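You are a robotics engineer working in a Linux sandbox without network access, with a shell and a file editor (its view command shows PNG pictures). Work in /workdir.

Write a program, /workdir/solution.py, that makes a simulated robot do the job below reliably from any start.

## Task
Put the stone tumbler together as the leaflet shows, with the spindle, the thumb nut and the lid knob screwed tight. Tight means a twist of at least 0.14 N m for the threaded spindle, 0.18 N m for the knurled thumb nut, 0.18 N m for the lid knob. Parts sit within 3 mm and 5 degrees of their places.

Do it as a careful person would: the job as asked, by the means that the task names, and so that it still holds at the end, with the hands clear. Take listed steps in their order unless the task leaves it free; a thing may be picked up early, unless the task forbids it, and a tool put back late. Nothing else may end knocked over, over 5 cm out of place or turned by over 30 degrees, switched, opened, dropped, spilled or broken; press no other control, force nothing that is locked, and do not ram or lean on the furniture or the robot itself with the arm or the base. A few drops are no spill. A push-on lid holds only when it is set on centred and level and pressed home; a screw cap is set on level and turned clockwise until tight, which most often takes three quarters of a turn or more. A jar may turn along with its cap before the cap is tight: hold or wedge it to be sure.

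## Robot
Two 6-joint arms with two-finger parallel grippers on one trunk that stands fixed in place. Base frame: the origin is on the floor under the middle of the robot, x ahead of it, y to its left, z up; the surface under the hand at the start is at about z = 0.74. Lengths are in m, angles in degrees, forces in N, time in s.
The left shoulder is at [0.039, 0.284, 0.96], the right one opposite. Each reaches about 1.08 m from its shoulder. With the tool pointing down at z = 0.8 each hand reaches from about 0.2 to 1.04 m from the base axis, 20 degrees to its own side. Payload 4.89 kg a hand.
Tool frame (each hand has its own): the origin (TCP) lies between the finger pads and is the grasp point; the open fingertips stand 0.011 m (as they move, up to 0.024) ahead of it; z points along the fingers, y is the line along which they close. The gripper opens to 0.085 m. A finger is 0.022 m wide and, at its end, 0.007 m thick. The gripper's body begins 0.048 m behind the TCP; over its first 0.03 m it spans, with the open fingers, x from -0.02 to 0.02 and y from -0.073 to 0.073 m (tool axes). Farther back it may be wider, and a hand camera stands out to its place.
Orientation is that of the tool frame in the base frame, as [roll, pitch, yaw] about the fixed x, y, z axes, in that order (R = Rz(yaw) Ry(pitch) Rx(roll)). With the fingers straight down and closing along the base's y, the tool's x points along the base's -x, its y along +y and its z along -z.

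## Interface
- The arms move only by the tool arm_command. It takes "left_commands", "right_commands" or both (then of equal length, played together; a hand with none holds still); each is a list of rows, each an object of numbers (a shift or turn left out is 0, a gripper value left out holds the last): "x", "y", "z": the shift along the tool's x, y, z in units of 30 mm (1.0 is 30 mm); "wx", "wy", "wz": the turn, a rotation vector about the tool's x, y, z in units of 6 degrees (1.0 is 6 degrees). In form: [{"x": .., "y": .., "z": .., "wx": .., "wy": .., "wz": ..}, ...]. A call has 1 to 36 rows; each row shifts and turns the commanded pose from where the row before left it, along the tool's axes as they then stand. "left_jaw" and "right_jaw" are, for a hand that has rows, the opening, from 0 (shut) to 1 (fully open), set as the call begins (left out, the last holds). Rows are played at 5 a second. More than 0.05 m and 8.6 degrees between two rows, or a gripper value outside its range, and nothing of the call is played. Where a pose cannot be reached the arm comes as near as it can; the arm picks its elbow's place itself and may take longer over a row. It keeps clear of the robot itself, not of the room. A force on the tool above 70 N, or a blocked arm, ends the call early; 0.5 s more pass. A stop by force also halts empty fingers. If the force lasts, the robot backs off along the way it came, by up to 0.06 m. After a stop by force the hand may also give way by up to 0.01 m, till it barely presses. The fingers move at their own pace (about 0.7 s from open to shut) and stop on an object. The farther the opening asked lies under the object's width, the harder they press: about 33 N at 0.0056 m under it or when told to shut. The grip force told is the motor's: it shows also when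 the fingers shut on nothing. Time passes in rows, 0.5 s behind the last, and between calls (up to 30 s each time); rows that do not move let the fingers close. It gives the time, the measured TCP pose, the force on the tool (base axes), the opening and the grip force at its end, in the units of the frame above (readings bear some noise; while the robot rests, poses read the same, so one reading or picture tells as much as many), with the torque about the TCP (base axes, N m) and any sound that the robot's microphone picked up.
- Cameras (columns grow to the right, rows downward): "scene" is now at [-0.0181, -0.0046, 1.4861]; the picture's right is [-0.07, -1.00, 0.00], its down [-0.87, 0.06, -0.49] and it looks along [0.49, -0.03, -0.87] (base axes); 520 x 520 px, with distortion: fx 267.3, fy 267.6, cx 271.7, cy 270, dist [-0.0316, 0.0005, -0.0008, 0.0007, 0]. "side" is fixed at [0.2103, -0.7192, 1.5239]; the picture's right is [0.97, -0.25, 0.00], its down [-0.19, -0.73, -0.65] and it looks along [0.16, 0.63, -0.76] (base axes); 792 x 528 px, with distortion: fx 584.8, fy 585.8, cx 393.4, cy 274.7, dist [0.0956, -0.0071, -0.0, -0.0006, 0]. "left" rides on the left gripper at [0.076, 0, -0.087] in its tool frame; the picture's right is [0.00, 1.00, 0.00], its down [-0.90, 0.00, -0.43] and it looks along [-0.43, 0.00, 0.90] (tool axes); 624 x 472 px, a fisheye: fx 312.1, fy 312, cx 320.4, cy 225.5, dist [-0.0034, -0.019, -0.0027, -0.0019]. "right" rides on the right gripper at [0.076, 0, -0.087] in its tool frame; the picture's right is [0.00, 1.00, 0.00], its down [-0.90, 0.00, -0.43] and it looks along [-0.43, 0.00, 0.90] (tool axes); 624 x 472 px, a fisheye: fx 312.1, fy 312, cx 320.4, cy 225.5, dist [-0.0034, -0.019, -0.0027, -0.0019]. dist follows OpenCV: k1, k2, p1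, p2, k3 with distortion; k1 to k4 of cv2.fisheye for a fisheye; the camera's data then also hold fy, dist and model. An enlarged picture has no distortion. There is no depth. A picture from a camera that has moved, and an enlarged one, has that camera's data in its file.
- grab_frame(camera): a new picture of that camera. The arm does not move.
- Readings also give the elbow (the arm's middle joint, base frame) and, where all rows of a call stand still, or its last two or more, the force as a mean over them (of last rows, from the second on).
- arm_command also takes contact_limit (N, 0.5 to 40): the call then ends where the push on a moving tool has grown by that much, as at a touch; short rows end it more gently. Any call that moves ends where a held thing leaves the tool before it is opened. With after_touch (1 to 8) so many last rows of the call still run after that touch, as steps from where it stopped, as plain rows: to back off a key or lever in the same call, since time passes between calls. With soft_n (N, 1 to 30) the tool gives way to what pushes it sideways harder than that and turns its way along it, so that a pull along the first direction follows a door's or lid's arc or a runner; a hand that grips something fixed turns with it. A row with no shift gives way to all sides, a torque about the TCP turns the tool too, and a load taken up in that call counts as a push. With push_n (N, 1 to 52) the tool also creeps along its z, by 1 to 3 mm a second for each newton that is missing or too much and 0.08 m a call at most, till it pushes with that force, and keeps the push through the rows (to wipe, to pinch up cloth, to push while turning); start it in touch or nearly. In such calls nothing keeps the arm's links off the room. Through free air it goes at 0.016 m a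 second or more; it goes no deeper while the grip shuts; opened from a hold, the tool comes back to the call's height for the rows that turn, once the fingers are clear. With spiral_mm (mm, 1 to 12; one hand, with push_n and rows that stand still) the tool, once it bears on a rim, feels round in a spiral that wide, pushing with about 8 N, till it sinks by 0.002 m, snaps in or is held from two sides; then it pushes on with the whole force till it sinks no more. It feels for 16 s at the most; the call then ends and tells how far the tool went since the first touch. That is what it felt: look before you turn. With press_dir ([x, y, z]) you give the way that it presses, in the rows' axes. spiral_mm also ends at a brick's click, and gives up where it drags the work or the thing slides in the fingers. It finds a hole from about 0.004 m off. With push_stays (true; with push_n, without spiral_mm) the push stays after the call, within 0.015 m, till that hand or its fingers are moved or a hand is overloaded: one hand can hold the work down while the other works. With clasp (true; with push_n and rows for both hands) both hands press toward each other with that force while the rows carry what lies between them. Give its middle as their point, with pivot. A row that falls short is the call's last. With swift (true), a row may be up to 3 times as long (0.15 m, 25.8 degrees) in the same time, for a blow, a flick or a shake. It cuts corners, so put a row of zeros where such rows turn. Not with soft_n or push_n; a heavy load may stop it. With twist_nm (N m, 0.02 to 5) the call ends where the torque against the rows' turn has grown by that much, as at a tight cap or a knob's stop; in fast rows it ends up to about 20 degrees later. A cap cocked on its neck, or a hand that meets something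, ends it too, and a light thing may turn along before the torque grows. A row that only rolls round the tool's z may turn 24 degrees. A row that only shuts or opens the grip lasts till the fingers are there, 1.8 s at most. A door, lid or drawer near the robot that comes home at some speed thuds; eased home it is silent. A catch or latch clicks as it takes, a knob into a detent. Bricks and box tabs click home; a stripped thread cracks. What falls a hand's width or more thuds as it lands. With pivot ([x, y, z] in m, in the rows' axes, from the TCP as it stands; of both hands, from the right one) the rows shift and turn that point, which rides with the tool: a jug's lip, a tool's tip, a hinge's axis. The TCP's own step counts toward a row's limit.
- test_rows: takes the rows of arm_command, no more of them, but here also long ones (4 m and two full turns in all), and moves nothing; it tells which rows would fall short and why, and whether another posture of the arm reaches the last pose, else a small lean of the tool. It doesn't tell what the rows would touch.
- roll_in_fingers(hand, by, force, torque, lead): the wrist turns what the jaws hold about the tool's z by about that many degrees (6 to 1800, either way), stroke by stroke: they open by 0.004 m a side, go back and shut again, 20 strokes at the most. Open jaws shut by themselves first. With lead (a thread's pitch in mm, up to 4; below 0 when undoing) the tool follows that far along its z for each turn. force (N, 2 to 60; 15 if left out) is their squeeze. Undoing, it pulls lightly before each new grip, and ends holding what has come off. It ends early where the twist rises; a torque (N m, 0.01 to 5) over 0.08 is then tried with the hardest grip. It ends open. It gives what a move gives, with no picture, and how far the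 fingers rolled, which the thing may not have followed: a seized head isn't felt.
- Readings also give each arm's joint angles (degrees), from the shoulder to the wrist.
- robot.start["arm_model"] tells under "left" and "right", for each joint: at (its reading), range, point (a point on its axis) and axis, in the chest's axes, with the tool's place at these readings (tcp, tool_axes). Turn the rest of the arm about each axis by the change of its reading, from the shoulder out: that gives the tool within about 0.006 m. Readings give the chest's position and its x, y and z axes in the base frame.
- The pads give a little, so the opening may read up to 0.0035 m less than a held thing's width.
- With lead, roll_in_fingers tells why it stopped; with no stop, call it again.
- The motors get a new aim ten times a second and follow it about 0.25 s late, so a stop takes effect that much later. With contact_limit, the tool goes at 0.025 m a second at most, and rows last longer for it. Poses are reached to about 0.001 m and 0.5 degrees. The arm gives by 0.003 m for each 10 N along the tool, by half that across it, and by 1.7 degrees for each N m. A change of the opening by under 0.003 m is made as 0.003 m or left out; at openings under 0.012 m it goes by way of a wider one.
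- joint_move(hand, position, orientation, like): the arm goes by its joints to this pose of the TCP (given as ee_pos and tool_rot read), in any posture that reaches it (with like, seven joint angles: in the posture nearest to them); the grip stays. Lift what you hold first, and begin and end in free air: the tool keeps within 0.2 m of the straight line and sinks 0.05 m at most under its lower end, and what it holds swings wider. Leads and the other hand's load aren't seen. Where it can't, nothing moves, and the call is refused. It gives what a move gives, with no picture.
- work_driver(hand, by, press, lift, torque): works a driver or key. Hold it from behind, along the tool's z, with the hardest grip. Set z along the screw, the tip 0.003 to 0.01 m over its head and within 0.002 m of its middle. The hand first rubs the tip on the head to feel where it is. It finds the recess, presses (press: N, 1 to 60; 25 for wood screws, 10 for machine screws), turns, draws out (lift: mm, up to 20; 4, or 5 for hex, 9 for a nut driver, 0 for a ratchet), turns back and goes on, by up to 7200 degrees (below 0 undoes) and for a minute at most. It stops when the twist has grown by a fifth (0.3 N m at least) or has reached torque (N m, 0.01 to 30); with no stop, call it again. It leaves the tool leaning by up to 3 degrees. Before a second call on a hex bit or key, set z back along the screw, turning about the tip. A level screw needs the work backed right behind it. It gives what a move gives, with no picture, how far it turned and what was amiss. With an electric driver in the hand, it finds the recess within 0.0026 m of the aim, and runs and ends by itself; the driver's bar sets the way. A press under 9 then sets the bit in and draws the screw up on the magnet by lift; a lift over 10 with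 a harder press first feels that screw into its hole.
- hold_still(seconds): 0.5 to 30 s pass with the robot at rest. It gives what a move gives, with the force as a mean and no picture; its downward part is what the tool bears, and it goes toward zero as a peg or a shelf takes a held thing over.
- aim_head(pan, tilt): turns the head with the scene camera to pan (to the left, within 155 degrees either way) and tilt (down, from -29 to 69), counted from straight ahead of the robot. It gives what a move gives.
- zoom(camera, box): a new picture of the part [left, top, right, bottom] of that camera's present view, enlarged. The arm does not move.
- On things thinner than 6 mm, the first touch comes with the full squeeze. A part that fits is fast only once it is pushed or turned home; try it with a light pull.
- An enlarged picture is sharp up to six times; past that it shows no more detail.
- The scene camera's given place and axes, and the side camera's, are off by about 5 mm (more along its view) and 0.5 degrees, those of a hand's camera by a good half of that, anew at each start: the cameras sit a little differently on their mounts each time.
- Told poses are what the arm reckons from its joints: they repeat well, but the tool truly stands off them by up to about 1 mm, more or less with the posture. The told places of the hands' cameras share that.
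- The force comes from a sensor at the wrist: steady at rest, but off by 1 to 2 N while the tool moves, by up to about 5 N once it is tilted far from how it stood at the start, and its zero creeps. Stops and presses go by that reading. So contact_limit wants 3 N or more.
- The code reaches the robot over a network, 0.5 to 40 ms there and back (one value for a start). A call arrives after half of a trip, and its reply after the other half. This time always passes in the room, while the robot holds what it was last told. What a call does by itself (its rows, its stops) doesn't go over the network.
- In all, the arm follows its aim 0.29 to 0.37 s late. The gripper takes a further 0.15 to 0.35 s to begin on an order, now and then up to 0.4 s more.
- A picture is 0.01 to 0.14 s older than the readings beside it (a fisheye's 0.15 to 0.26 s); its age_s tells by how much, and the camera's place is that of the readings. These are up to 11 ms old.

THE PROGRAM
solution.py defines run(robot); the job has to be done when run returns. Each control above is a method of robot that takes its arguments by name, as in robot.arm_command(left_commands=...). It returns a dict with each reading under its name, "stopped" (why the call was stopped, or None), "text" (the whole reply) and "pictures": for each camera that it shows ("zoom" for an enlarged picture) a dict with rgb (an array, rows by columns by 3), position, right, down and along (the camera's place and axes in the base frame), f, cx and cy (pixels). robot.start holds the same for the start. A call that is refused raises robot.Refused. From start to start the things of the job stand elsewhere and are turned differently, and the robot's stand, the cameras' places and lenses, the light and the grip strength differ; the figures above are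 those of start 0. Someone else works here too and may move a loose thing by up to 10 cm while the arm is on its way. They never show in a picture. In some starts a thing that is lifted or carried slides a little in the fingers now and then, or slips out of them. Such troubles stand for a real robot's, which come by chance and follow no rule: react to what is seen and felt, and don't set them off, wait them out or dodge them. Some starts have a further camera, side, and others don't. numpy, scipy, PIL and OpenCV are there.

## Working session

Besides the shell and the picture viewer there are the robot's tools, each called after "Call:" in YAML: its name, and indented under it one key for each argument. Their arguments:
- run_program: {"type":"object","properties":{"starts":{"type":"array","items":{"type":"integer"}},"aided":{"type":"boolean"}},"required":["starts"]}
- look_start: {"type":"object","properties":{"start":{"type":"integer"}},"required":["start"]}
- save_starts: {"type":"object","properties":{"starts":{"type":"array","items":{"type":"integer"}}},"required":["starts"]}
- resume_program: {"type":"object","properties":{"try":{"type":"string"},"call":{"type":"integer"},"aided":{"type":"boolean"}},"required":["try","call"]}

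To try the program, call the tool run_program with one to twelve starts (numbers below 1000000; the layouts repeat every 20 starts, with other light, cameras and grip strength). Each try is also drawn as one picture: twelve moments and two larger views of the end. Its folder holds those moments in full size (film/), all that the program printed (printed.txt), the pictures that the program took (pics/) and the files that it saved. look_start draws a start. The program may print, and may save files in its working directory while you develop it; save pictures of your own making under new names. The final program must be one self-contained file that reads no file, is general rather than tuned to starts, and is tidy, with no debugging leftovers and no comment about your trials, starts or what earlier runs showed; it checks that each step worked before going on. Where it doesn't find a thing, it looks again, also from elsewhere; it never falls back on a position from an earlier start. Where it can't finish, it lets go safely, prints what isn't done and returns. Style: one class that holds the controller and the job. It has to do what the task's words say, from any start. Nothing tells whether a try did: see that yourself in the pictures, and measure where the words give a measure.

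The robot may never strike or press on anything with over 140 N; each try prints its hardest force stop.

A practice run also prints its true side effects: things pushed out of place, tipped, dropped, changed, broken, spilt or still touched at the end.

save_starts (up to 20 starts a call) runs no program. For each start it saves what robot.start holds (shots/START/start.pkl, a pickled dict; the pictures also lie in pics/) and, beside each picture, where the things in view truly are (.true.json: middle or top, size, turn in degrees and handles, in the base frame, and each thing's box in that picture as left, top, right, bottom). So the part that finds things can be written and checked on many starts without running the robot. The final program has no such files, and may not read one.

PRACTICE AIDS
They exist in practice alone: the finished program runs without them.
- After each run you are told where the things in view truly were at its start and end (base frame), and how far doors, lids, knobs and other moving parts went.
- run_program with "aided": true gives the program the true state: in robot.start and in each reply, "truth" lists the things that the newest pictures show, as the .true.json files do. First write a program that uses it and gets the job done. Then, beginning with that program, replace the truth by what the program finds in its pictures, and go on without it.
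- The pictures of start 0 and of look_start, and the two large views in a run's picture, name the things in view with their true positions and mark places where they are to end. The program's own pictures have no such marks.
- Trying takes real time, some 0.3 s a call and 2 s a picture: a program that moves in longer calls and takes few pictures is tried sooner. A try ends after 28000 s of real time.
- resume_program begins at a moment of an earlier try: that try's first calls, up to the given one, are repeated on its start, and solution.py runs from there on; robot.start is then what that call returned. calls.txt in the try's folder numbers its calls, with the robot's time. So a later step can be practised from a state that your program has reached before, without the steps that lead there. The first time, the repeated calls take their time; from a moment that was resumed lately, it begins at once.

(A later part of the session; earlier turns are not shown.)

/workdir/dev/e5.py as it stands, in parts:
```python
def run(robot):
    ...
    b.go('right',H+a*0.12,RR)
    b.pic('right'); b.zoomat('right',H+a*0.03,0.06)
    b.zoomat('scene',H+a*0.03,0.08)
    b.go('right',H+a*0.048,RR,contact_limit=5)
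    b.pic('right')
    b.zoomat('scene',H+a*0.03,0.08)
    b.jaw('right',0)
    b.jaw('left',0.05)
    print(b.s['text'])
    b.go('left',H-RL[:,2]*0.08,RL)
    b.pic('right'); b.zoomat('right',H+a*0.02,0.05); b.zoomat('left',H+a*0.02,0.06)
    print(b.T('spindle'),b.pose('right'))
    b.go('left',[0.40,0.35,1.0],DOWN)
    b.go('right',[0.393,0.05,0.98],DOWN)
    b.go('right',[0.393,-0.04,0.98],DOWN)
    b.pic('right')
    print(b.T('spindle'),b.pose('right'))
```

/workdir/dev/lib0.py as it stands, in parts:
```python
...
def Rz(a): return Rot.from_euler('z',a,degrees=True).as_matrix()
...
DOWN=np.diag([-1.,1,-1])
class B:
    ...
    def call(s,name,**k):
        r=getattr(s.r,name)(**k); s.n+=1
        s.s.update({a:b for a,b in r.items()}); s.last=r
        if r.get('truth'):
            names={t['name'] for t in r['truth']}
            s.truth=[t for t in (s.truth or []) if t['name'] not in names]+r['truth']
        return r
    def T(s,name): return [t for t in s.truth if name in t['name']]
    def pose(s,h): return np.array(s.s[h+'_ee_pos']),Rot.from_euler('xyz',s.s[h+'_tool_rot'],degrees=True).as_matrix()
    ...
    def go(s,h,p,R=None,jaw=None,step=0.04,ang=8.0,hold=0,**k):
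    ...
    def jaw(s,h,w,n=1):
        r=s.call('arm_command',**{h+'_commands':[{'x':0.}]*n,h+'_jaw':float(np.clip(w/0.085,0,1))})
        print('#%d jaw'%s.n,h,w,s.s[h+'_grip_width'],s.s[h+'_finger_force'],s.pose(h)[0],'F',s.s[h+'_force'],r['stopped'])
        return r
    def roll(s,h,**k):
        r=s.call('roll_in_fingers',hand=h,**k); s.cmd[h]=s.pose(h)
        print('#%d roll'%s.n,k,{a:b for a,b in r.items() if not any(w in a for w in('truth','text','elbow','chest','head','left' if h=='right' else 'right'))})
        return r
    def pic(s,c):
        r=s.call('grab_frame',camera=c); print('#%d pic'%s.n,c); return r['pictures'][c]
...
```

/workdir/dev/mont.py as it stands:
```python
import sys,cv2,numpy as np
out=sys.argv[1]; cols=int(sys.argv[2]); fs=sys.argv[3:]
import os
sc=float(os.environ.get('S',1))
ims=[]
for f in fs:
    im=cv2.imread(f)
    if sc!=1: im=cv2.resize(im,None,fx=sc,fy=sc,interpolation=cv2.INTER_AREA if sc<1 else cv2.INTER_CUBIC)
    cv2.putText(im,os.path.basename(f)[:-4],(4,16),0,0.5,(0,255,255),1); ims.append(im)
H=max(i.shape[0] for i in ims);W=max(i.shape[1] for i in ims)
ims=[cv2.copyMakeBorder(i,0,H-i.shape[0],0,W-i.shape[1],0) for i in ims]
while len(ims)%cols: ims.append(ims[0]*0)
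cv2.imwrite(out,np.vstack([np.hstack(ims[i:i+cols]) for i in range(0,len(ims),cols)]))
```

```bash
cd /workdir; ls runs dev; grep '^#' runs/007_start0/printed.txt | cut -c1-300 | sed -n 5,22p; P=runs/007_start0/pics; S=0.75 python3 dev/mont.py my/m1.png 4 $(ls $P/*.png | tail -10 | sed -n '1,9p' | sed '7d')
```

```text
dev:
e1.py
e2.py
e3.py
e4.py
e5.py
kin.py
lib0.py
mont.py
util.py

runs:
002_start0
003_start0
004_start0
005_start0
006_start0
007_start0
#5 go left [0.35 0.22 0.92] err [-0.6 -0.5  0.4] ang 0.14 F [0.5, 0.5, 0.2] M [-0.08, 0.06, -0.02] w 0.0448 0.1 None J [12.4, -14.4, 0.0, 136.6, 122.2, 90.1, 12.3]
#6 go left [0.2888 0.2332 0.8576] err [-0.1654  0.1079  0.4941] ang 0.14 F [0.6, 0.1, -0.2] M [-0.02, 0.1, -0.02] w 0.0448 0.0 None J [12.4, -17.1, 0.0, 149.8, 132.8, 90.1, -129.7]
#7 go left [0.2942 0.2375 0.8182] err [-0.5388  0.1316  0.0864] ang 0.10 F [-0.1, 0.5, 0.3] M [-0.09, -0.02, -0.03] w 0.0448 0.2 None J [18.5, -6.2, 0.0, 155.0, 154.3, 98.3, -123.9]
#8 go left [0.2997 0.2417 0.7788] err [-0.5123  0.5552  0.5787] ang 0.10 F [-0.1, 0.9, 0.3] M [-0.15, -0.03, -0.01] w 0.0448 0.0 None J [17.0, 5.9, 0.0, 157.2, 168.8, 98.1, -125.4]
#9 jaw left 0 0.0269 32.4 [0.2992 0.2423 0.7795] F [0.0, 0.4, 0.7] None
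#10 go left [0.2997 0.2417 0.8988] err [-0.9123 -0.2448  0.4787] ang 0.32 F [-0.6, 0.1, -1.3] M [-0.01, -0.1, -0.03] w 0.0269 33.3 None J [17.5, -22.4, 0.0, 147.4, 130.5, 98.4, -125.1]
#11 pic left
#12 go left [0.42  0.181 0.911] err [-0.1     0.1398 -0.2602] ang 0.44 F [-1.9, 1.8, -0.1] M [-0.13, -0.2, 0.17] w 0.0263 32.6 None J [-10.7, -3.6, 0.0, 139.9, 125.4, 46.2, -104.9]
#13 go right [ 0.42 -0.1   1.05] err [-0.5  0.3  0.1] ang 0.20 F [0.2, -0.3, -0.1] M [0.03, 0.0, 0.0] w 0.0297 0.1 None J [25.6, -2.6, 0.0, 106.2, 103.8, 90.1, -64.4]
#14 go right [0.42   0.0851 0.9849] err [-0.4    -0.6472  0.6472] ang 0.41 F [0.8, -1.1, -1.2] M [0.27, 0.16, 0.15] w 0.0297 0.0 None J [27.1, 11.9, 0.0, 119.5, 155.6, 51.3, -54.2]
#15 pic right
#16 zoom right [225, 144, 419, 291] 3.04 times; it has an f, cx and cy of its own
#17 zoom scene [173, 206, 232, 265] 8.73 times; it has an f, cx and cy of its own
#18 go right [0.42   0.1361 0.9339] err [-0.6     0.1411 -0.0411] ang 0.34 F [1.2, -1.4, -0.9] M [0.28, 0.19, 0.18] w 0.0297 0.0 None J [32.3, 22.4, 0.0, 116.1, 166.4, 53.4, -48.3]
#19 pic right
#20 zoom scene [173, 206, 232, 265] 8.73 times; it has an f, cx and cy of its own
#21 jaw right 0 0.0076 32.8 [0.4199 0.1358 0.9337] F [3.5, -1.4, -0.5] None
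#22 jaw left 0.05 0.0504 0.0 [0.4194 0.1809 0.9107] F [-1.8, 1.6, 1.1] None
```

View /workdir/my/m1.png

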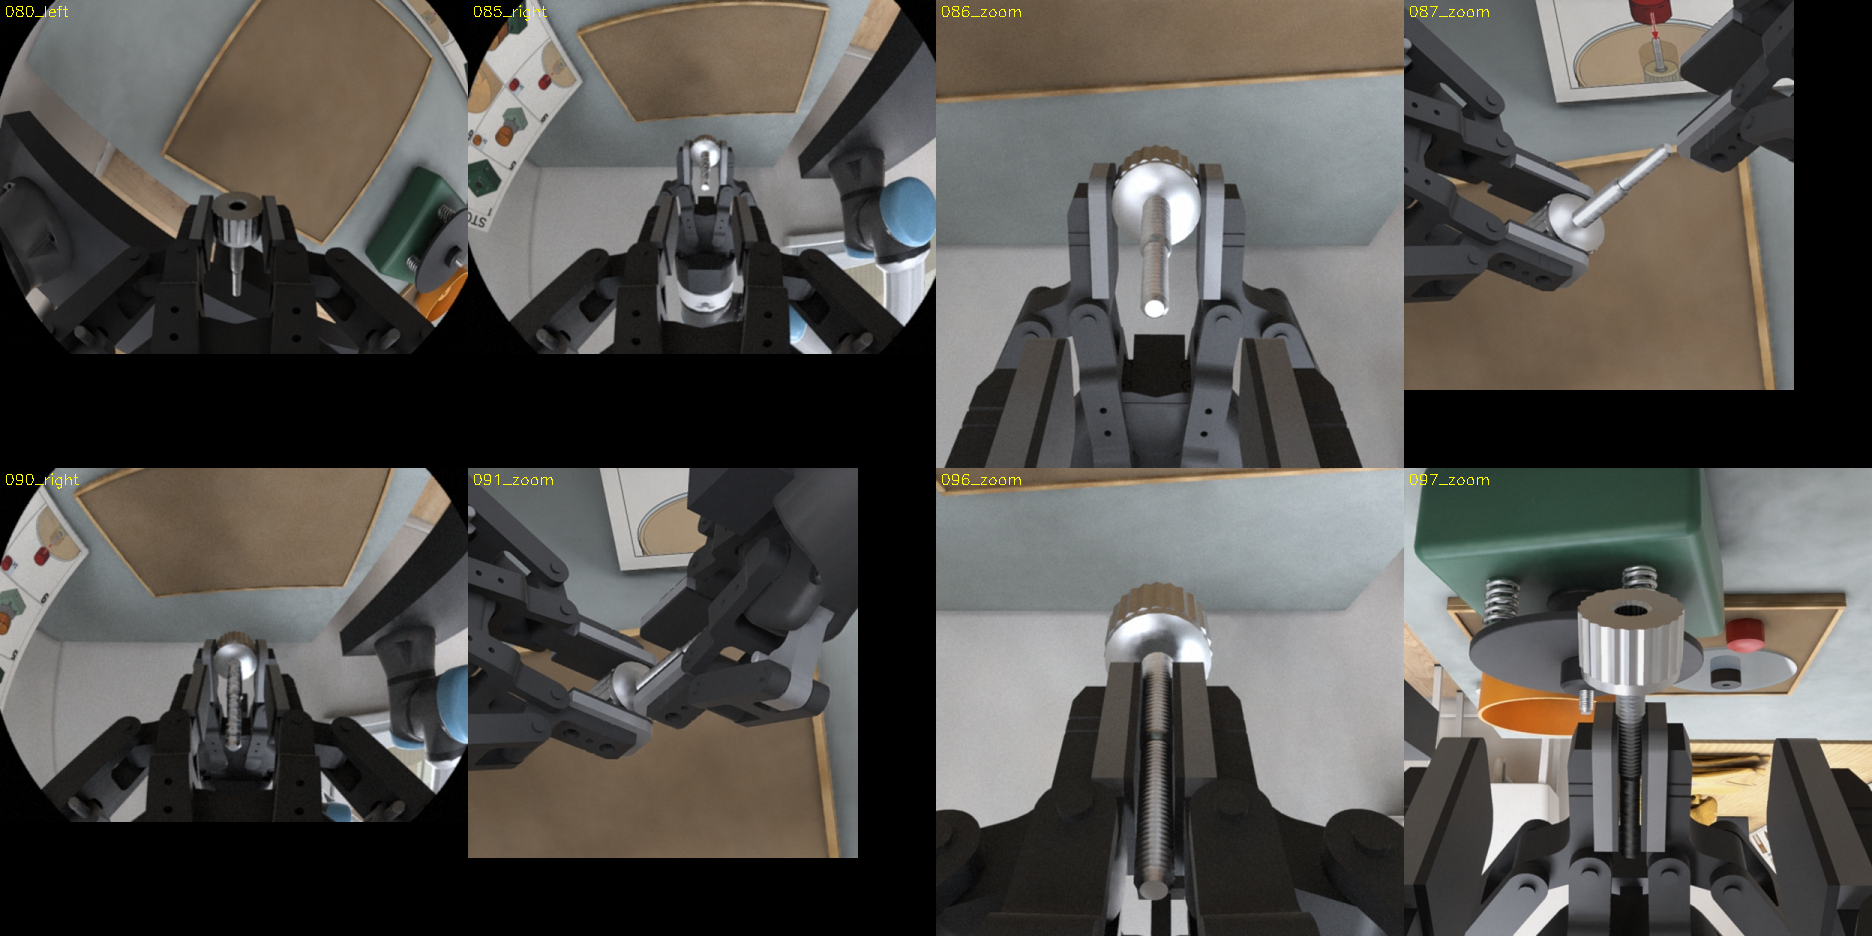

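```bash
cd /workdir; tail -2 runs/007_start0/calls.txt
cat > dev/e6.py <<'EOF'
def st(b,h,name):
    b.pic('side')
    t=b.T(name)[0]; print('   ',t['name'],t['centre'],t['yaw'],t['tilt'],'| deck',b.T('tumbler deck')[0]['centre'],b.T('tumbler deck')[0]['yaw'],'base',b.T('tumbler base')[0]['centre'],b.T('tumbler base')[0]['yaw'])
def run(robot):
    b=B(robot); h='right'
    c=np.array([0.3935,-0.040,0])
    b.go(h,c+[0,0,0.93],DOWN)
    b.go(h,c+[0,0,0.90],DOWN,contact_limit=4,step=0.002)
    st(b,h,'spindle')
    r=b.call('arm_command',right_commands=[{'x':0.}]*5,push_n=5); b.cmd[h]=b.pose(h); print(b.pose(h)[0],b.s['right_force'],r['stopped'])
    st(b,h,'spindle')
    for i in range(6):
        r=b.roll(h,by=360,force=15,lead=1.25,torque=0.07)
        if i==0: print(r['text'])
        st(b,h,'spindle')
EOF
cat dev/lib0.py dev/e6.py > solution.py
```

```text
81 112.1 s arm_command
82 112.1 s grab_frame
```

Call:
resume_program:
  try: "007_start0"
  call: 82
  aided: true

```text
start 0: the program ran to its end; ended at 132 s after 20 calls; force stops 0; side effects: none; picture: runs/008_start0/film.png
truly, at the start (base frame, m): tumbler base middle [0.392, -0.04, 0.775], turned -79.0 degrees; coil spring middle [0.418, 0.295, 0.765], turned -31.0 degrees; coil spring middle [0.288, 0.137, 0.765], turned 10.0 degrees; coil spring middle [0.355, 0.167, 0.765], turned 19.0 degrees; coil spring middle [0.395, 0.211, 0.765], turned 131.0 degrees; tumbler deck middle [0.49, 0.207, 0.771], turned -84.0 degrees; tumbler bowl middle [0.354, -0.249, 0.783], turned 92.0 degrees; thick washer middle [0.258, -0.408, 0.744], turned -31.0 degrees; tumbler lid middle [0.509, -0.323, 0.757], turned 92.0 degrees; threaded spindle middle [0.278, 0.223, 0.758], turned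 -141.0 degrees; knurled thumb nut middle [0.387, -0.37, 0.755], turned 92.0 degrees; lid knob middle [0.51, -0.202, 0.759], turned 70.0 degrees; deck board middle [0.42, 0.219, 0.746], turned -84.0 degrees; tumbler leaflet middle [0.722, 0.017, 0.873], turned -89.0 degrees; bowl board middle [0.431, -0.286, 0.746], turned -88.0 degrees
truly, at the end (base frame, m): tumbler base middle [0.392, -0.04, 0.775], turned -79.0 degrees; coil spring middle [0.437, -0.07, 0.816], turned -23.0 degrees; coil spring middle [0.362, -0.085, 0.816], turned 11.0 degrees; coil spring middle [0.422, 0.005, 0.816], turned 23.0 degrees; coil spring middle [0.347, -0.01, 0.816], turned 131.0 degrees; tumbler deck middle [0.393, -0.04, 0.844], turned -79.0 degrees; tumbler bowl middle [0.354, -0.249, 0.783], turned 92.0 degrees; thick washer middle [0.258, -0.408, 0.744], turned -31.0 degrees; tumbler lid middle [0.509, -0.323, 0.757], turned 92.0 degrees; threaded spindle middle [0.348, 0.081, 0.755], turned 149.0 degrees; knurled thumb nut middle [0.387, -0.37, 0.755], turned 92.0 degrees; lid knob middle [0.51, -0.202, 0.759], turned 70.0 degrees; deck board middle [0.42, 0.219, 0.746], turned -84.0 degrees; bowl board middle [0.431, -0.286, 0.746], turned -88.0 degrees; tumbler leaflet middle [0.722, 0.017, 0.873], turned -89.0 degrees
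15, 'lead': 1.25, 'torque': 0.07} {'stopped': 'the jaws are shut, and hold nothing', 'time_s': 125.0, 'right_ee_pos': [0.3926, -0.0398, 0.8913], 'right_tool_rot': [-179.7, 0.0, -179.9], 'right_force': [0.1, -0.3, 0.0], 'right_mean force': [0.18, -0.3, 0.0], 'right_moment': [0.06, -0.02, 0.0], 'right_grip_width': 0.0, 'right_finger_force': 26.3, 'right_joint angles': [33.6, 11.0, 0.0, 117.5, 128.3, 90.3, 33.4], 'fingers rolled': 0.0, 'strokes': 0, 'pictures': {}}
#14 pic side
    threaded spindle [0.348, 0.081, 0.755] 149.0 107 | deck [0.393, -0.04, 0.844] -79.0 base [0.392, -0.04, 0.775] -79.0
#15 roll {'by': 360, 'force': 15, 'lead': 1.25, 'torque': 0.07} {'stopped': 'the jaws are shut, and hold nothing', 'time_s': 127.2, 'right_ee_pos': [0.3926, -0.0398, 0.8913], 'right_tool_rot': [-179.7, 0.0, -179.9], 'right_force': [0.1, -0.2, 0.0], 'right_mean force': [0.14, -0.33, -0.02], 'right_moment': [0.04, -0.02, 0.0], 'right_grip_width': 0.0, 'right_finger_force': 26.8, 'right_joint angles': [33.6, 11.0, 0.0, 117.5, 128.3, 90.3, 33.4], 'fingers rolled': 0.0, 'strokes': 0, 'pictures': {}}
#16 pic side
    threaded spindle [0.348, 0.081, 0.755] 149.0 107 | deck [0.393, -0.04, 0.844] -79.0 base [0.392, -0.04, 0.775] -79.0
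#17 roll {'by': 360, 'force': 15, 'lead': 1.25, 'torque': 0.07} {'stopped': 'the jaws are shut, and hold nothing', 'time_s': 129.4, 'right_ee_pos': [0.3926, -0.0398, 0.8913], 'right_tool_rot': [-179.7, 0.0, -179.9], 'right_force': [0.2, -0.2, 0.0], 'right_mean force': [0.13, -0.35, 0.01], 'right_moment': [0.03, 0.0, 0.01], 'right_grip_width': 0.0, 'right_finger_force': 26.6, 'right_joint angles': [33.6, 11.0, 0.0, 117.5, 128.3, 90.3, 33.4], 'fingers rolled': 0.0, 'strokes': 0, 'pictures': {}}
#18 pic side
    threaded spindle [0.348, 0.081, 0.755] 149.0 107 | deck [0.393, -0.04, 0.844] -79.0 base [0.392, -0.04, 0.775] -79.0
#19 roll {'by': 360, 'force': 15, 'lead': 1.25, 'torque': 0.07} {'stopped': 'the jaws are shut, and hold nothing', 'time_s': 131.6, 'right_ee_pos': [0.3926, -0.0398, 0.8913], 'right_tool_rot': [-179.7, 0.0, -179.9], 'right_force': [0.0, -0.3, 0.3], 'right_mean force': [0.08, -0.36, 0.01], 'right_moment': [0.04, -0.02, 0.0], 'right_grip_width': 0.0, 'right_finger_force': 26.2, 'right_joint angles': [33.6, 11.0, 0.0, 117.5, 128.3, 90.3, 33.4], 'fingers rolled': 0.0, 'strokes': 0, 'pictures': {}}
#20 pic side
    threaded spindle [0.348, 0.081, 0.755] 149.0 107 | deck [0.393, -0.04, 0.844] -79.0 base [0.392, -0.04, 0.775] -79.0
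```

```bash
cd /workdir; cut -c1-420 runs/008_start0/printed.txt | sed -n 5,48p | grep -v -E '^(left|chest|head)'; P=runs/008_start0/film; ls $P
```

```text
#5 go right [ 0.3935 -0.04    0.9   ] err [-0.8  0.4 -0.5] ang 0.32 F [0.0, -0.5, 0.2] M [0.07, -0.02, 0.0] w 0.0 26.6 None J [33.6, 10.2, 0.0, 116.9, 127.0, 90.3, 33.5]
#6 pic side
    threaded spindle [0.348, 0.081, 0.755] 149.0 107 | deck [0.393, -0.04, 0.844] -79.0 base [0.392, -0.04, 0.775] -79.0
[ 0.3927 -0.0398  0.8913] [0.2, -0.2, -0.1] None
#8 pic side
    threaded spindle [0.348, 0.081, 0.755] 149.0 107 | deck [0.393, -0.04, 0.844] -79.0 base [0.392, -0.04, 0.775] -79.0
#9 roll {'by': 360, 'force': 15, 'lead': 1.25, 'torque': 0.07} {'stopped': 'the jaws are shut, and hold nothing', 'time_s': 120.7, 'right_ee_pos': [0.3926, -0.0398, 0.8913], 'right_tool_rot': [-179.7, 0.0, -179.9], 'right_force': [0.2, -0.3, 0.1], 'right_mean force': [0.18, -0.23, -0.03], 'right_moment': [0.05, 0.0, 0.01], 'right_grip_width': 0.0, 'right_finger_force': 26.3, 'right_joint angles': [33.6, 11.0, 0.0, 11
time_s: 120.7
right_ee_pos: [0.3926, -0.0398, 0.8913]
right_tool_rot: [-179.7, 0.0, -179.9]
right_force: [0.2, -0.3, 0.1]
right_mean force: [0.18, -0.23, -0.03]
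right_moment: [0.05, 0.0, 0.01]
right_grip_width: 0.0
right_finger_force: 26.3
right_joint angles: [33.6, 11.0, 0.0, 117.5, 128.3, 90.3, 33.4]
right_elbow: [0.1239, -0.3691, 1.377]
fingers rolled: 0.0
strokes: 0
stopped: the jaws are shut, and hold nothing
#10 pic side
    threaded spindle [0.348, 0.081, 0.755] 149.0 107 | deck [0.393, -0.04, 0.844] -79.0 base [0.392, -0.04, 0.775] -79.0
#11 roll {'by': 360, 'force': 15, 'lead': 1.25, 'torque': 0.07} {'stopped': 'the jaws are shut, and hold nothing', 'time_s': 122.8, 'right_ee_pos': [0.3926, -0.0398, 0.8913], 'right_tool_rot': [-179.7, 0.0, -179.9], 'right_force': [0.4, -0.3, -0.1], 'right_mean force': [0.17, -0.26, 0.0], 'right_moment': [0.03, 0.04, 0.01], 'right_grip_width': 0.0, 'right_finger_force': 26.7, 'right_joint angles': [33.6, 11.0, 0.0, 1
#12 pic side
    threaded spindle [0.348, 0.081, 0.755] 149.0 107 | deck [0.393, -0.04, 0.844] -79.0 base [0.392, -0.04, 0.775] -79.0
#13 roll {'by': 360, 'force': 15, 'lead': 1.25, 'torque': 0.07} {'stopped': 'the jaws are shut, and hold nothing', 'time_s': 125.0, 'right_ee_pos': [0.3926, -0.0398, 0.8913], 'right_tool_rot': [-179.7, 0.0, -179.9], 'right_force': [0.1, -0.3, 0.0], 'right_mean force': [0.18, -0.3, 0.0], 'right_moment': [0.06, -0.02, 0.0], 'right_grip_width': 0.0, 'right_finger_force': 26.3, 'right_joint angles': [33.6, 11.0, 0.0, 117
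#14 pic side
    threaded spindle [0.348, 0.081, 0.755] 149.0 107 | deck [0.393, -0.04, 0.844] -79.0 base [0.392, -0.04, 0.775] -79.0
#15 roll {'by': 360, 'force': 15, 'lead': 1.25, 'torque': 0.07} {'stopped': 'the jaws are shut, and hold nothing', 'time_s': 127.2, 'right_ee_pos': [0.3926, -0.0398, 0.8913], 'right_tool_rot': [-179.7, 0.0, -179.9], 'right_force': [0.1, -0.2, 0.0], 'right_mean force': [0.14, -0.33, -0.02], 'right_moment': [0.04, -0.02, 0.0], 'right_grip_width': 0.0, 'right_finger_force': 26.8, 'right_joint angles': [33.6, 11.0, 0.0, 
#16 pic side
    threaded spindle [0.348, 0.081, 0.755] 149.0 107 | deck [0.393, -0.04, 0.844] -79.0 base [0.392, -0.04, 0.775] -79.0
#17 roll {'by': 360, 'force': 15, 'lead': 1.25, 'torque': 0.07} {'stopped': 'the jaws are shut, and hold nothing', 'time_s': 129.4, 'right_ee_pos': [0.3926, -0.0398, 0.8913], 'right_tool_rot': [-179.7, 0.0, -179.9], 'right_force': [0.2, -0.2, 0.0], 'right_mean force': [0.13, -0.35, 0.01], 'right_moment': [0.03, 0.0, 0.01], 'right_grip_width': 0.0, 'right_finger_force': 26.6, 'right_joint angles': [33.6, 11.0, 0.0, 11
00_76s.png
01_82s.png
02_88s.png
03_95s.png
04_100s.png
05_108s.png
06_108s.png
07_110s.png
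08_117s.png
09_125s.png
10_132s.png
11_132s.png
```

```bash
cd /workdir; head -5 runs/008_start0/printed.txt | cut -c1-600; sed -n '74,90p' runs/008_start0/calls.txt; sed -n '74,90p' runs/007_start0/calls.txt; python3 - <<'EOF'
import cv2
for f in ['film.png','film/07_110s.png']:
    print(cv2.imread('runs/008_start0/'+f).shape)
EOF
```

```text
#1 pic left
#2 pic scene
#3 pic side
#4 go right [ 0.3935 -0.04    0.93  ] err [-1.2  0.1  0.1] ang 0.33 F [0.1, -0.3, -0.1] M [0.05, 0.01, 0.0] w 0.0 26.7 None J [33.6, 7.5, 0.0, 114.7, 122.1, 90.3, 33.5]
#5 go right [ 0.3935 -0.04    0.9   ] err [-0.8  0.4 -0.5] ang 0.32 F [0.0, -0.5, 0.2] M [0.07, -0.02, 0.0] w 0.0 26.6 None J [33.6, 10.2, 0.0, 116.9, 127.0, 90.3, 33.5]
74 103.1 s arm_command
75 104.2 s arm_command
76 104.2 s grab_frame
77 104.2 s zoom
78 104.3 s zoom
79 107.5 s arm_command
80 109.1 s arm_command
81 110.3 s arm_command
82 110.3 s grab_frame
83 110.4 s grab_frame
84 110.4 s grab_frame
85 110.4 s grab_frame
86 112.9 s arm_command
87 116.8 s arm_command
88 116.8 s grab_frame
89 118.5 s arm_command
90 118.5 s grab_frame
74 103.1 s arm_command
75 104.2 s arm_command
76 104.2 s grab_frame
77 104.2 s zoom
78 104.3 s zoom
79 107.5 s arm_command
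80 110.8 s arm_command
81 112.1 s arm_command
82 112.1 s grab_frame
(1000, 1280, 3)
(400, 640, 3)
```

View /workdir/runs/008_start0/film.png

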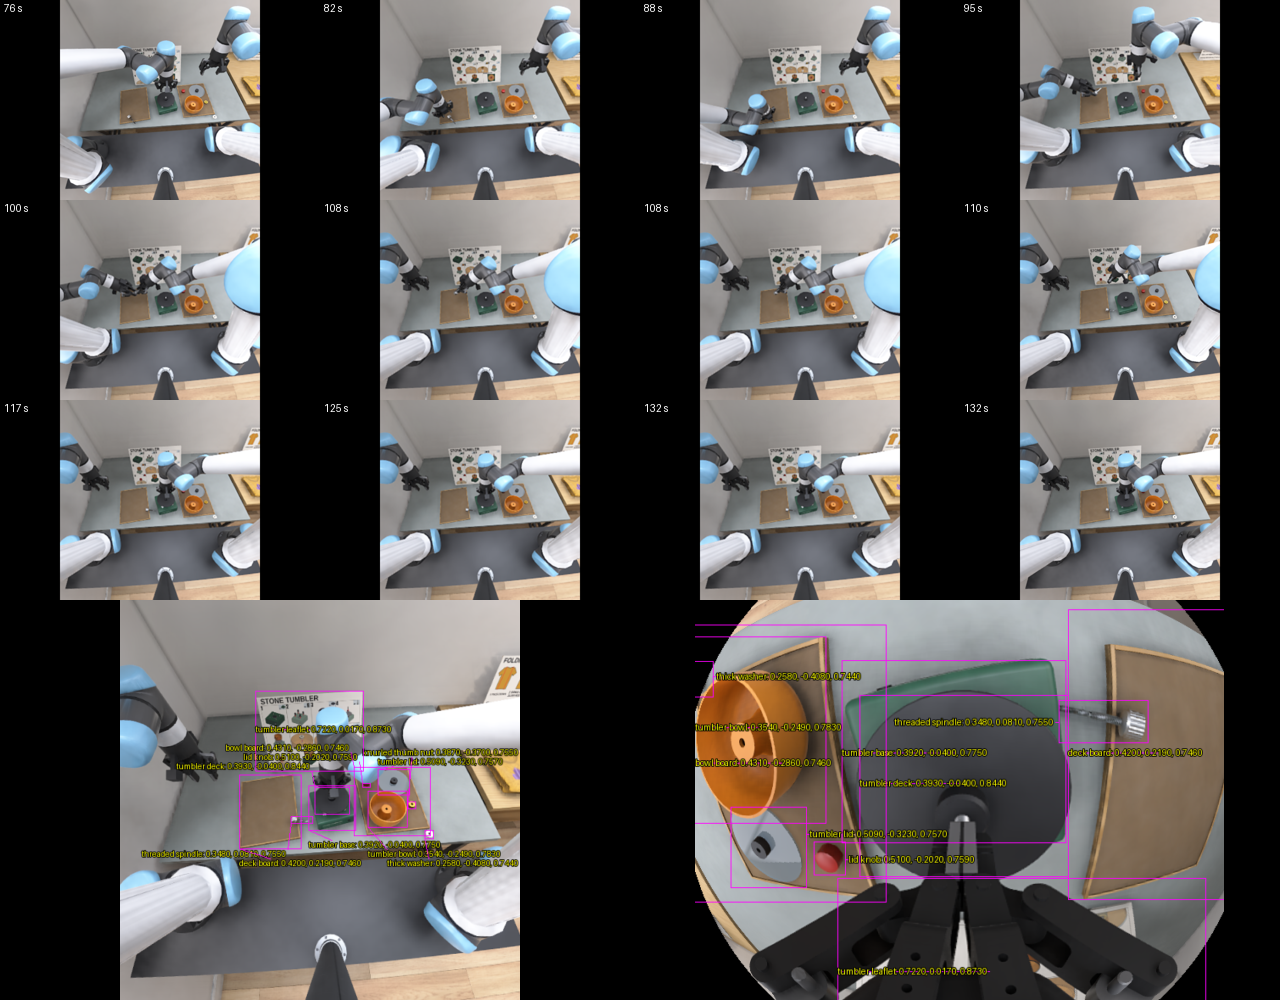

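```bash
cd /workdir; python3 - <<'EOF'
s=open('dev/e6.py').read()
s=s.replace("    c=np.array([0.3935,-0.040,0])\n","    c=np.array([0.3935,-0.040,0])\n    r=b.go(h,[0.393,0.05,0.98],DOWN,ang=5); print(r['text'] if r['stopped'] else '')\n    b.go(h,c+[0,0,0.98],DOWN); st(b,h,'spindle')\n    if b.s['right_grip_width']<0.003: return\n")
open('dev/e6.py','w').write(s)
s=open('dev/lib0.py').read()
s=s.replace("""{a:b for a,b in r.items() if not any(w in a for w in('truth','text','elbow','chest','head','left' if h=='right' else 'right'))}""","""[b for a,b in r.items() if not any(w in a for w in('truth','text','elbow','chest','head','joint','pictures','mean','left' if h=='right' else 'right'))]""")
open('dev/lib0.py','w').write(s)
EOF
cat dev/lib0.py dev/e6.py > solution.py
```

```text
(no output)
```

Call:
resume_program:
  try: "007_start0"
  call: 79
  aided: true

```text
start 0: the program ran to its end; ended at 112 s after 7 calls; force stops 0; side effects: none; picture: runs/009_start0/film.png
truly, at the start (base frame, m): tumbler base middle [0.392, -0.04, 0.775], turned -79.0 degrees; coil spring middle [0.418, 0.295, 0.765], turned -31.0 degrees; coil spring middle [0.288, 0.137, 0.765], turned 10.0 degrees; coil spring middle [0.355, 0.167, 0.765], turned 19.0 degrees; coil spring middle [0.395, 0.211, 0.765], turned 131.0 degrees; tumbler deck middle [0.49, 0.207, 0.771], turned -84.0 degrees; tumbler bowl middle [0.354, -0.249, 0.783], turned 92.0 degrees; thick washer middle [0.258, -0.408, 0.744], turned -31.0 degrees; tumbler lid middle [0.509, -0.323, 0.757], turned 92.0 degrees; threaded spindle middle [0.278, 0.223, 0.758], turned -141.0 degrees; knurled thumb nut middle [0.387, -0.37, 0.755], turned 92.0 degrees; lid knob middle [0.51, -0.202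, 0.759], turned 70.0 degrees; deck board middle [0.42, 0.219, 0.746], turned -84.0 degrees; tumbler leaflet middle [0.722, 0.017, 0.873], turned -89.0 degrees; bowl board middle [0.431, -0.286, 0.746], turned -88.0 degrees
truly, at the end (base frame, m): tumbler base middle [0.392, -0.04, 0.775], turned -79.0 degrees; coil spring middle [0.437, -0.07, 0.816], turned -23.0 degrees; coil spring middle [0.362, -0.085, 0.816], turned 11.0 degrees; coil spring middle [0.422, 0.005, 0.816], turned 23.0 degrees; coil spring middle [0.347, -0.01, 0.816], turned 131.0 degrees; tumbler deck middle [0.393, -0.04, 0.844], turned -79.0 degrees; tumbler bowl middle [0.354, -0.249, 0.783], turned 92.0 degrees; thick washer middle [0.258, -0.408, 0.744], turned -31.0 degrees; tumbler lid middle [0.509, -0.323, 0.757], turned 92.0 degrees; threaded spindle middle [0.276, 0.141, 0.757], turned -171.0 degrees; knurled thumb nut middle [0.387, -0.37, 0.755], turned 92.0 degrees; lid knob middle [0.51, -0.202, 0.759], turned 70.0 degrees; deck board middle [0.42, 0.219, 0.746], turned -84.0 degrees; bowl board middle [0.431, -0.286, 0.746], turned -88.0 degrees; tumbler leaflet middle [0.722, 0.017, 0.873], turned -89.0 degrees
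#1 pic left
#2 pic right
#3 pic scene
#4 pic side
#5 go right [0.393 0.05  0.98 ] err [ 16.8  52.1 -28.5] ang 59.94 F [1.0, -1.1, -1.1] M [0.21, 0.14, 0.11] w 0.0 26.7 stopped in row 8 (right hand): the held thing left the tool; the commanded pose is now the measured one J [37.6, 14.4, 0.0, 115.6, 155.2, 74.2, -11.7]
time_s: 109.8
left_ee_pos: [0.4001, 0.3494, 1.0003]
left_tool_rot: [179.7, -0.3, 179.8]
left_force: [0.3, 0.3, -0.1]
left_moment: [-0.04, 0.03, -0.02]
left_grip_width: 0.0496
left_finger_force: 0.0
left_joint angles: [-10.7, -21.1, 0.0, 128.0, 106.6, 90.4, -10.9]
left_elbow: [-0.089, 0.3849, 1.3561]
right_ee_pos: [0.4098, 0.1021, 0.9515]
right_tool_rot: [169.9, 27.8, -129.7]
right_force: [1.0, -1.1, -1.1]
right_moment: [0.21, 0.14, 0.11]
right_grip_width: 0.0
right_finger_force: 26.7
right_joint angles: [37.6, 14.4, 0.0, 115.6, 155.2, 74.2, -11.7]
right_elbow: [0.1391, -0.35, 1.3722]
right joints allow a turn about the tool's z of: [180.0, -160.0]
chest position: [0.0, 0.0, 0.9599]
chest axes: [[1.0, 0.0, -0.0001], [0.0, 1.0, 0.0], [0.0001, 0.0, 1.0]]
head pan, tilt: [-3.9, 60.3]
heard: thud
stopped in row 8 (right hand): the held thing left the tool; the commanded pose is now the measured one
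#6 go right [ 0.3935 -0.04    0.98  ] err [-0.2 -0.5  0.2] ang 0.30 F [0.6, 0.0, 0.1] M [-0.01, 0.1, -0.01] w 0.0 26.7 None J [33.3, 3.9, 0.0, 110.5, 114.7, 89.9, 33.1]
#7 pic side
    threaded spindle [0.276, 0.141, 0.757] -171.0 101 | deck [0.393, -0.04, 0.844] -79.0 base [0.392, -0.04, 0.775] -79.0
```

```bash
cd /workdir; cut -c1-420 runs/009_start0/printed.txt | grep -v -E '^(left|chest|head|right_|#[0-9]* pic)'
```

```text
#5 go right [0.393 0.05  0.98 ] err [ 16.8  52.1 -28.5] ang 59.94 F [1.0, -1.1, -1.1] M [0.21, 0.14, 0.11] w 0.0 26.7 stopped in row 8 (right hand): the held thing left the tool; the commanded pose is now the measured one J [37.6, 14.4, 0.0, 115.6, 155.2, 74.2, -11.7]
time_s: 109.8
right joints allow a turn about the tool's z of: [180.0, -160.0]
heard: thud
stopped in row 8 (right hand): the held thing left the tool; the commanded pose is now the measured one
#6 go right [ 0.3935 -0.04    0.98  ] err [-0.2 -0.5  0.2] ang 0.30 F [0.6, 0.0, 0.1] M [-0.01, 0.1, -0.01] w 0.0 26.7 None J [33.3, 3.9, 0.0, 110.5, 114.7, 89.9, 33.1]
    threaded spindle [0.276, 0.141, 0.757] -171.0 101 | deck [0.393, -0.04, 0.844] -79.0 base [0.392, -0.04, 0.775] -79.0
```

```bash
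cd /workdir; ls runs/009_start0/pics/*.png | tail -12; S=1 python3 dev/mont.py my/m1.png 3 $(ls runs/009_start0/pics/*right.png | tail -1) runs/007_start0/pics/095_right.png $(ls runs/007_start0/pics/*right.png | tail -1)
```

```text
runs/009_start0/pics/101_left.png
runs/009_start0/pics/102_right.png
runs/009_start0/pics/103_scene.png
runs/009_start0/pics/104_side.png
runs/009_start0/pics/107_side.png
```

View /workdir/my/m1.png

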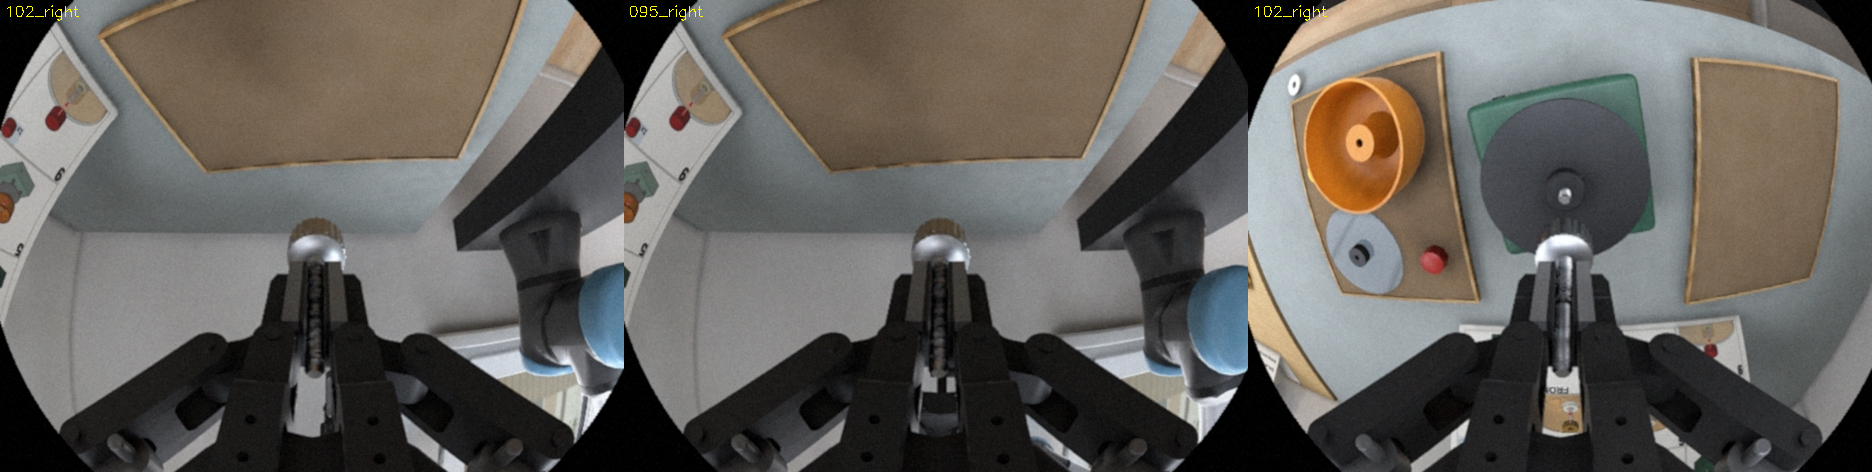

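```bash
cd /workdir; python3 - <<'EOF'
a=open('dev/e5.py').read()
a=a[:a.index("    b.go('right',[0.393,0.05,0.98],DOWN)")]
a='\n'.join(l for l in a.split('\n') if 'pic(' not in l and 'zoomat' not in l and "b.s['text']" not in l)
e=open('dev/e6.py').read()
st=e[:e.index('def run')]
body=e[e.index('    c=np.array([0.3935'):]
open('dev/e7.py','w').write(st+a+"\n    h='right'\n"+body)
EOF
cat dev/lib0.py dev/e7.py > solution.py
```

```text
(no output)
```

Call:
resume_program:
  try: "005_start0"
  call: 52
  aided: true

```text
start 0: the program ran to its end; ended at 312 s after 38 calls; force stops 0; side effects: none; picture: runs/010_start0/film.png
truly, at the start (base frame, m): tumbler base middle [0.392, -0.04, 0.775], turned -79.0 degrees; coil spring middle [0.418, 0.295, 0.765], turned -31.0 degrees; coil spring middle [0.288, 0.137, 0.765], turned 10.0 degrees; coil spring middle [0.355, 0.167, 0.765], turned 19.0 degrees; coil spring middle [0.395, 0.211, 0.765], turned 131.0 degrees; tumbler deck middle [0.49, 0.207, 0.771], turned -84.0 degrees; tumbler bowl middle [0.354, -0.249, 0.783], turned 92.0 degrees; thick washer middle [0.258, -0.408, 0.744], turned -31.0 degrees; tumbler lid middle [0.509, -0.323, 0.757], turned 92.0 degrees; threaded spindle middle [0.278, 0.223, 0.758], turned -141.0 degrees; knurled thumb nut middle [0.387, -0.37, 0.755], turned 92.0 degrees; lid knob middle [0.51, -0.202, 0.759], turned 70.0 degrees; deck board middle [0.42, 0.219, 0.746], turned -84.0 degrees; tumbler leaflet middle [0.722, 0.017, 0.873], turned -89.0 degrees; bowl board middle [0.431, -0.286, 0.746], turned -88.0 degrees
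truly, at the end (base frame, m): tumbler base middle [0.392, -0.04, 0.775], turned -79.0 degrees; coil spring middle [0.436, -0.07, 0.816], turned -24.0 degrees; coil spring middle [0.361, -0.084, 0.816], turned 12.0 degrees; tumbler deck middle [0.391, -0.04, 0.844], turned -79.0 degrees; tumbler bowl middle [0.354, -0.249, 0.783], turned 92.0 degrees; thick washer middle [0.258, -0.408, 0.744], turned -31.0 degrees; tumbler lid middle [0.509, -0.323, 0.757], turned 92.0 degrees; threaded spindle middle [0.391, -0.04, 0.894], turned 28.0 degrees; knurled thumb nut middle [0.387, -0.37, 0.755], turned 92.0 degrees; lid knob middle [0.51, -0.202, 0.759], turned 70.0 degrees; deck board middle [0.42, 0.219, 0.746], turned -84.0 degrees; bowl board middle [0.431, -0.286, 0.746], turned -88.0 degrees; tumbler leaflet middle [0.722, 0.017, 0.873], turned -89.0 degrees
_mean force: [0.28, 0.27, -0.1]
left_moment: [-0.05, 0.02, -0.03]
left_grip_width: 0.0496
left_finger_force: 0.1
left_joint angles: [-10.7, -21.3, 0.0, 128.1, 106.9, 90.4, -10.8]
left_elbow: [-0.0909, 0.3841, 1.3562]
right_ee_pos: [0.3929, -0.0399, 0.9152]
right_tool_rot: [-179.9, 0.1, -179.9]
right_force: [0.3, -0.3, -0.2]
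right_mean force: [-0.01, -0.38, -0.19]
right_moment: [0.04, 0.04, 0.0]
right_grip_width: 0.0137
right_finger_force: 0.1
right_joint angles: [33.5, 8.8, 0.0, 115.9, 124.7, 90.2, 33.4]
right_elbow: [0.1101, -0.378, 1.3799]
chest position: [-0.0001, 0.0, 0.9599]
chest axes: [[1.0, 0.0, 0.0], [0.0, 1.0, 0.0], [0.0, 0.0, 1.0]]
head pan, tilt: [-3.9, 60.3]
fingers rolled: 360.0
strokes: 4
#28 pic side
    threaded spindle [0.393, -0.039, 0.9] 13.0 0 | deck [0.393, -0.039, 0.844] -79.0 base [0.392, -0.04, 0.775] -79.0
#29 roll {'by': 360, 'force': 15, 'lead': 1.25, 'torque': 0.07} [None, 179.3, [0.3919, -0.04, 0.9138], [-179.8, 0.5, 180.0], [-0.2, -0.3, -0.2], [0.05, -0.04, -0.02], 0.0137, 0.1, 360.0, 4]
#30 pic side
    threaded spindle [0.392, -0.04, 0.899] 16.0 0 | deck [0.392, -0.04, 0.844] -79.0 base [0.392, -0.04, 0.775] -79.0
#31 roll {'by': 360, 'force': 15, 'lead': 1.25, 'torque': 0.07} [None, 211.6, [0.3914, -0.0398, 0.9129], [-179.8, 0.7, -179.8], [-0.1, -0.5, -0.5], [0.07, -0.03, -0.01], 0.0137, 0.0, 360.0, 4]
#32 pic side
    threaded spindle [0.392, -0.039, 0.898] 18.0 0 | deck [0.392, -0.039, 0.844] -79.0 base [0.392, -0.04, 0.775] -79.0
#33 roll {'by': 360, 'force': 15, 'lead': 1.25, 'torque': 0.07} [None, 243.3, [0.3909, -0.04, 0.9124], [179.8, 0.9, 179.9], [-0.3, -0.4, -0.5], [0.06, -0.05, 0.01], 0.0137, 0.0, 360.0, 4]
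#34 pic side
    threaded spindle [0.392, -0.04, 0.897] 19.0 0 | deck [0.392, -0.04, 0.844] -80.0 base [0.392, -0.04, 0.775] -79.0
#35 roll {'by': 360, 'force': 15, 'lead': 1.25, 'torque': 0.07} [None, 274.1, [0.3899, -0.0399, 0.9123], [179.8, 1.0, -179.9], [0.1, -0.1, -0.5], [0.01, 0.0, -0.01], 0.0137, 0.1, 360.0, 4]
#36 pic side
    threaded spindle [0.391, -0.039, 0.895] 20.0 0 | deck [0.391, -0.039, 0.844] -79.0 base [0.392, -0.04, 0.775] -79.0
#37 roll {'by': 360, 'force': 15, 'lead': 1.25, 'torque': 0.07} ['the twist at the wrist rose to the torque asked for', 312.2, [0.3901, -0.04, 0.9123], [179.7, 0.8, 158.9], [0.0, -0.3, -0.2], [0.04, -0.01, -0.02], 0.0137, 0.0, 335.0, 5]
#38 pic side
    threaded spindle [0.391, -0.04, 0.894] 28.0 0 | deck [0.391, -0.04, 0.844] -79.0 base [0.392, -0.04, 0.775] -79.0
```

```bash
cd /workdir; cut -c1-420 runs/010_start0/printed.txt | grep -v -E '^(left|chest|head|right_|#[0-9]* pic)' | tail -n +20
```

```text
#18 go left [0.4  0.35 1.  ] err [ 0.  -0.3  0.5] ang 0.41 F [0.2, 0.3, 0.0] M [-0.06, 0.02, -0.03] w 0.0496 0.0 None J [-10.8, -21.3, 0.0, 128.1, 106.9, 90.4, -10.7]
#19 go right [0.393 0.05  0.98 ] err [ 0.  -0.3  0.3] ang 0.36 F [0.7, -0.1, -1.1] M [0.0, 0.1, 0.0] w 0.0076 33.0 None J [41.3, 13.5, 0.0, 99.1, 112.4, 90.3, 41.6]

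#20 go right [ 0.3935 -0.04    0.98  ] err [-0.3 -0.1 -0.2] ang 0.37 F [0.3, -0.2, -1.4] M [0.05, 0.05, -0.01] w 0.0076 32.9 None J [33.5, 4.2, 0.0, 110.2, 114.3, 90.3, 33.7]
    threaded spindle [0.393, -0.04, 0.965] 7.0 1 | deck [0.393, -0.04, 0.844] -79.0 base [0.392, -0.04, 0.775] -79.0
#22 go right [ 0.3935 -0.04    0.93  ] err [-0.5  0.  -0.2] ang 0.36 F [0.2, -0.3, -1.4] M [0.05, 0.01, 0.0] w 0.0076 33.3 None J [33.5, 7.6, 0.0, 114.6, 122.1, 90.3, 33.7]
#23 go right [ 0.3935 -0.04    0.9   ] err [-0.2 -0.2 16.4] ang 0.36 F [0.5, -1.0, -0.1] M [0.15, 0.06, -0.03] w 0.0076 32.8 stopped in row 10 (right hand): the force on the tool changed by as much as was asked; the commanded pose now lies on the row's line, as far along as the tool got J [33.4, 8.7, 0.0, 115.7, 124.3, 90.2, 33.7]
    threaded spindle [0.393, -0.04, 0.902] 8.0 0 | deck [0.393, -0.04, 0.844] -78.0 base [0.392, -0.04, 0.775] -79.0
[ 0.3933 -0.0402  0.9164] [-0.5, -1.1, 2.7] None
    threaded spindle [0.393, -0.04, 0.902] 8.0 0 | deck [0.393, -0.04, 0.844] -78.0 base [0.392, -0.04, 0.775] -79.0
#27 roll {'by': 360, 'force': 15, 'lead': 1.25, 'torque': 0.07} [None, 148.7, [0.3929, -0.0399, 0.9152], [-179.9, 0.1, -179.9], [0.3, -0.3, -0.2], [0.04, 0.04, 0.0], 0.0137, 0.1, 360.0, 4]
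time_s: 148.7
fingers rolled: 360.0
strokes: 4
    threaded spindle [0.393, -0.039, 0.9] 13.0 0 | deck [0.393, -0.039, 0.844] -79.0 base [0.392, -0.04, 0.775] -79.0
#29 roll {'by': 360, 'force': 15, 'lead': 1.25, 'torque': 0.07} [None, 179.3, [0.3919, -0.04, 0.9138], [-179.8, 0.5, 180.0], [-0.2, -0.3, -0.2], [0.05, -0.04, -0.02], 0.0137, 0.1, 360.0, 4]
    threaded spindle [0.392, -0.04, 0.899] 16.0 0 | deck [0.392, -0.04, 0.844] -79.0 base [0.392, -0.04, 0.775] -79.0
#31 roll {'by': 360, 'force': 15, 'lead': 1.25, 'torque': 0.07} [None, 211.6, [0.3914, -0.0398, 0.9129], [-179.8, 0.7, -179.8], [-0.1, -0.5, -0.5], [0.07, -0.03, -0.01], 0.0137, 0.0, 360.0, 4]
    threaded spindle [0.392, -0.039, 0.898] 18.0 0 | deck [0.392, -0.039, 0.844] -79.0 base [0.392, -0.04, 0.775] -79.0
#33 roll {'by': 360, 'force': 15, 'lead': 1.25, 'torque': 0.07} [None, 243.3, [0.3909, -0.04, 0.9124], [179.8, 0.9, 179.9], [-0.3, -0.4, -0.5], [0.06, -0.05, 0.01], 0.0137, 0.0, 360.0, 4]
    threaded spindle [0.392, -0.04, 0.897] 19.0 0 | deck [0.392, -0.04, 0.844] -80.0 base [0.392, -0.04, 0.775] -79.0
#35 roll {'by': 360, 'force': 15, 'lead': 1.25, 'torque': 0.07} [None, 274.1, [0.3899, -0.0399, 0.9123], [179.8, 1.0, -179.9], [0.1, -0.1, -0.5], [0.01, 0.0, -0.01], 0.0137, 0.1, 360.0, 4]
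    threaded spindle [0.391, -0.039, 0.895] 20.0 0 | deck [0.391, -0.039, 0.844] -79.0 base [0.392, -0.04, 0.775] -79.0
#37 roll {'by': 360, 'force': 15, 'lead': 1.25, 'torque': 0.07} ['the twist at the wrist rose to the torque asked for', 312.2, [0.3901, -0.04, 0.9123], [179.7, 0.8, 158.9], [0.0, -0.3, -0.2], [0.04, -0.01, -0.02], 0.0137, 0.0, 335.0, 5]
    threaded spindle [0.391, -0.04, 0.894] 28.0 0 | deck [0.391, -0.04, 0.844] -79.0 base [0.392, -0.04, 0.775] -79.0
```

```bash
cd /workdir; tail -1 runs/010_start0/calls.txt
cat > dev/e8.py <<'EOF'
def st(b,h,name):
    b.pic('side')
    t=b.T(name)[0]; print('   ',t['name'],t['centre'],t['yaw'],t['tilt'],'| deck',b.T('tumbler deck')[0]['centre'],b.T('tumbler deck')[0]['yaw'],b.T('tumbler deck')[0]['tilt'],'base',b.T('tumbler base')[0]['centre'],b.T('tumbler base')[0]['yaw'])
def curve(b,h,name,p,n,da,y0=0):
    for i in range(1,n+1):
        b.go(h,p,Rz(y0-da*i)@DOWN,hold=2)
        if 'heard' in b.last: print('HEARD',b.last['heard'])
        if i%2==0: st(b,h,name)
def run(robot):
    b=B(robot); h='right'
    c=np.array([0.3925,-0.040,0.9095])
    b.go(h,c,DOWN,jaw=0.016)
    b.jaw(h,0); print(b.s['right_moment'])
    curve(b,h,'spindle',c,10,4)
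    b.jaw(h,0.04,3); print(b.s['right_moment']); st(b,h,'spindle')
    b.go(h,c,DOWN)
    b.go(h,c-[0,0,0.03],DOWN,contact_limit=4,step=0.002)
    c[2]=b.pose(h)[0][2]+0.0015
    b.go(h,c,DOWN)
    b.jaw(h,0); print(b.s['right_moment']); b.pic('right')
    curve(b,h,'spindle',c,16,4)
    b.jaw(h,0.04,3); print(b.s['right_moment']); st(b,h,'spindle')
EOF
cat dev/lib0.py dev/e8.py > solution.py
```

```text
90 312.3 s grab_frame
```

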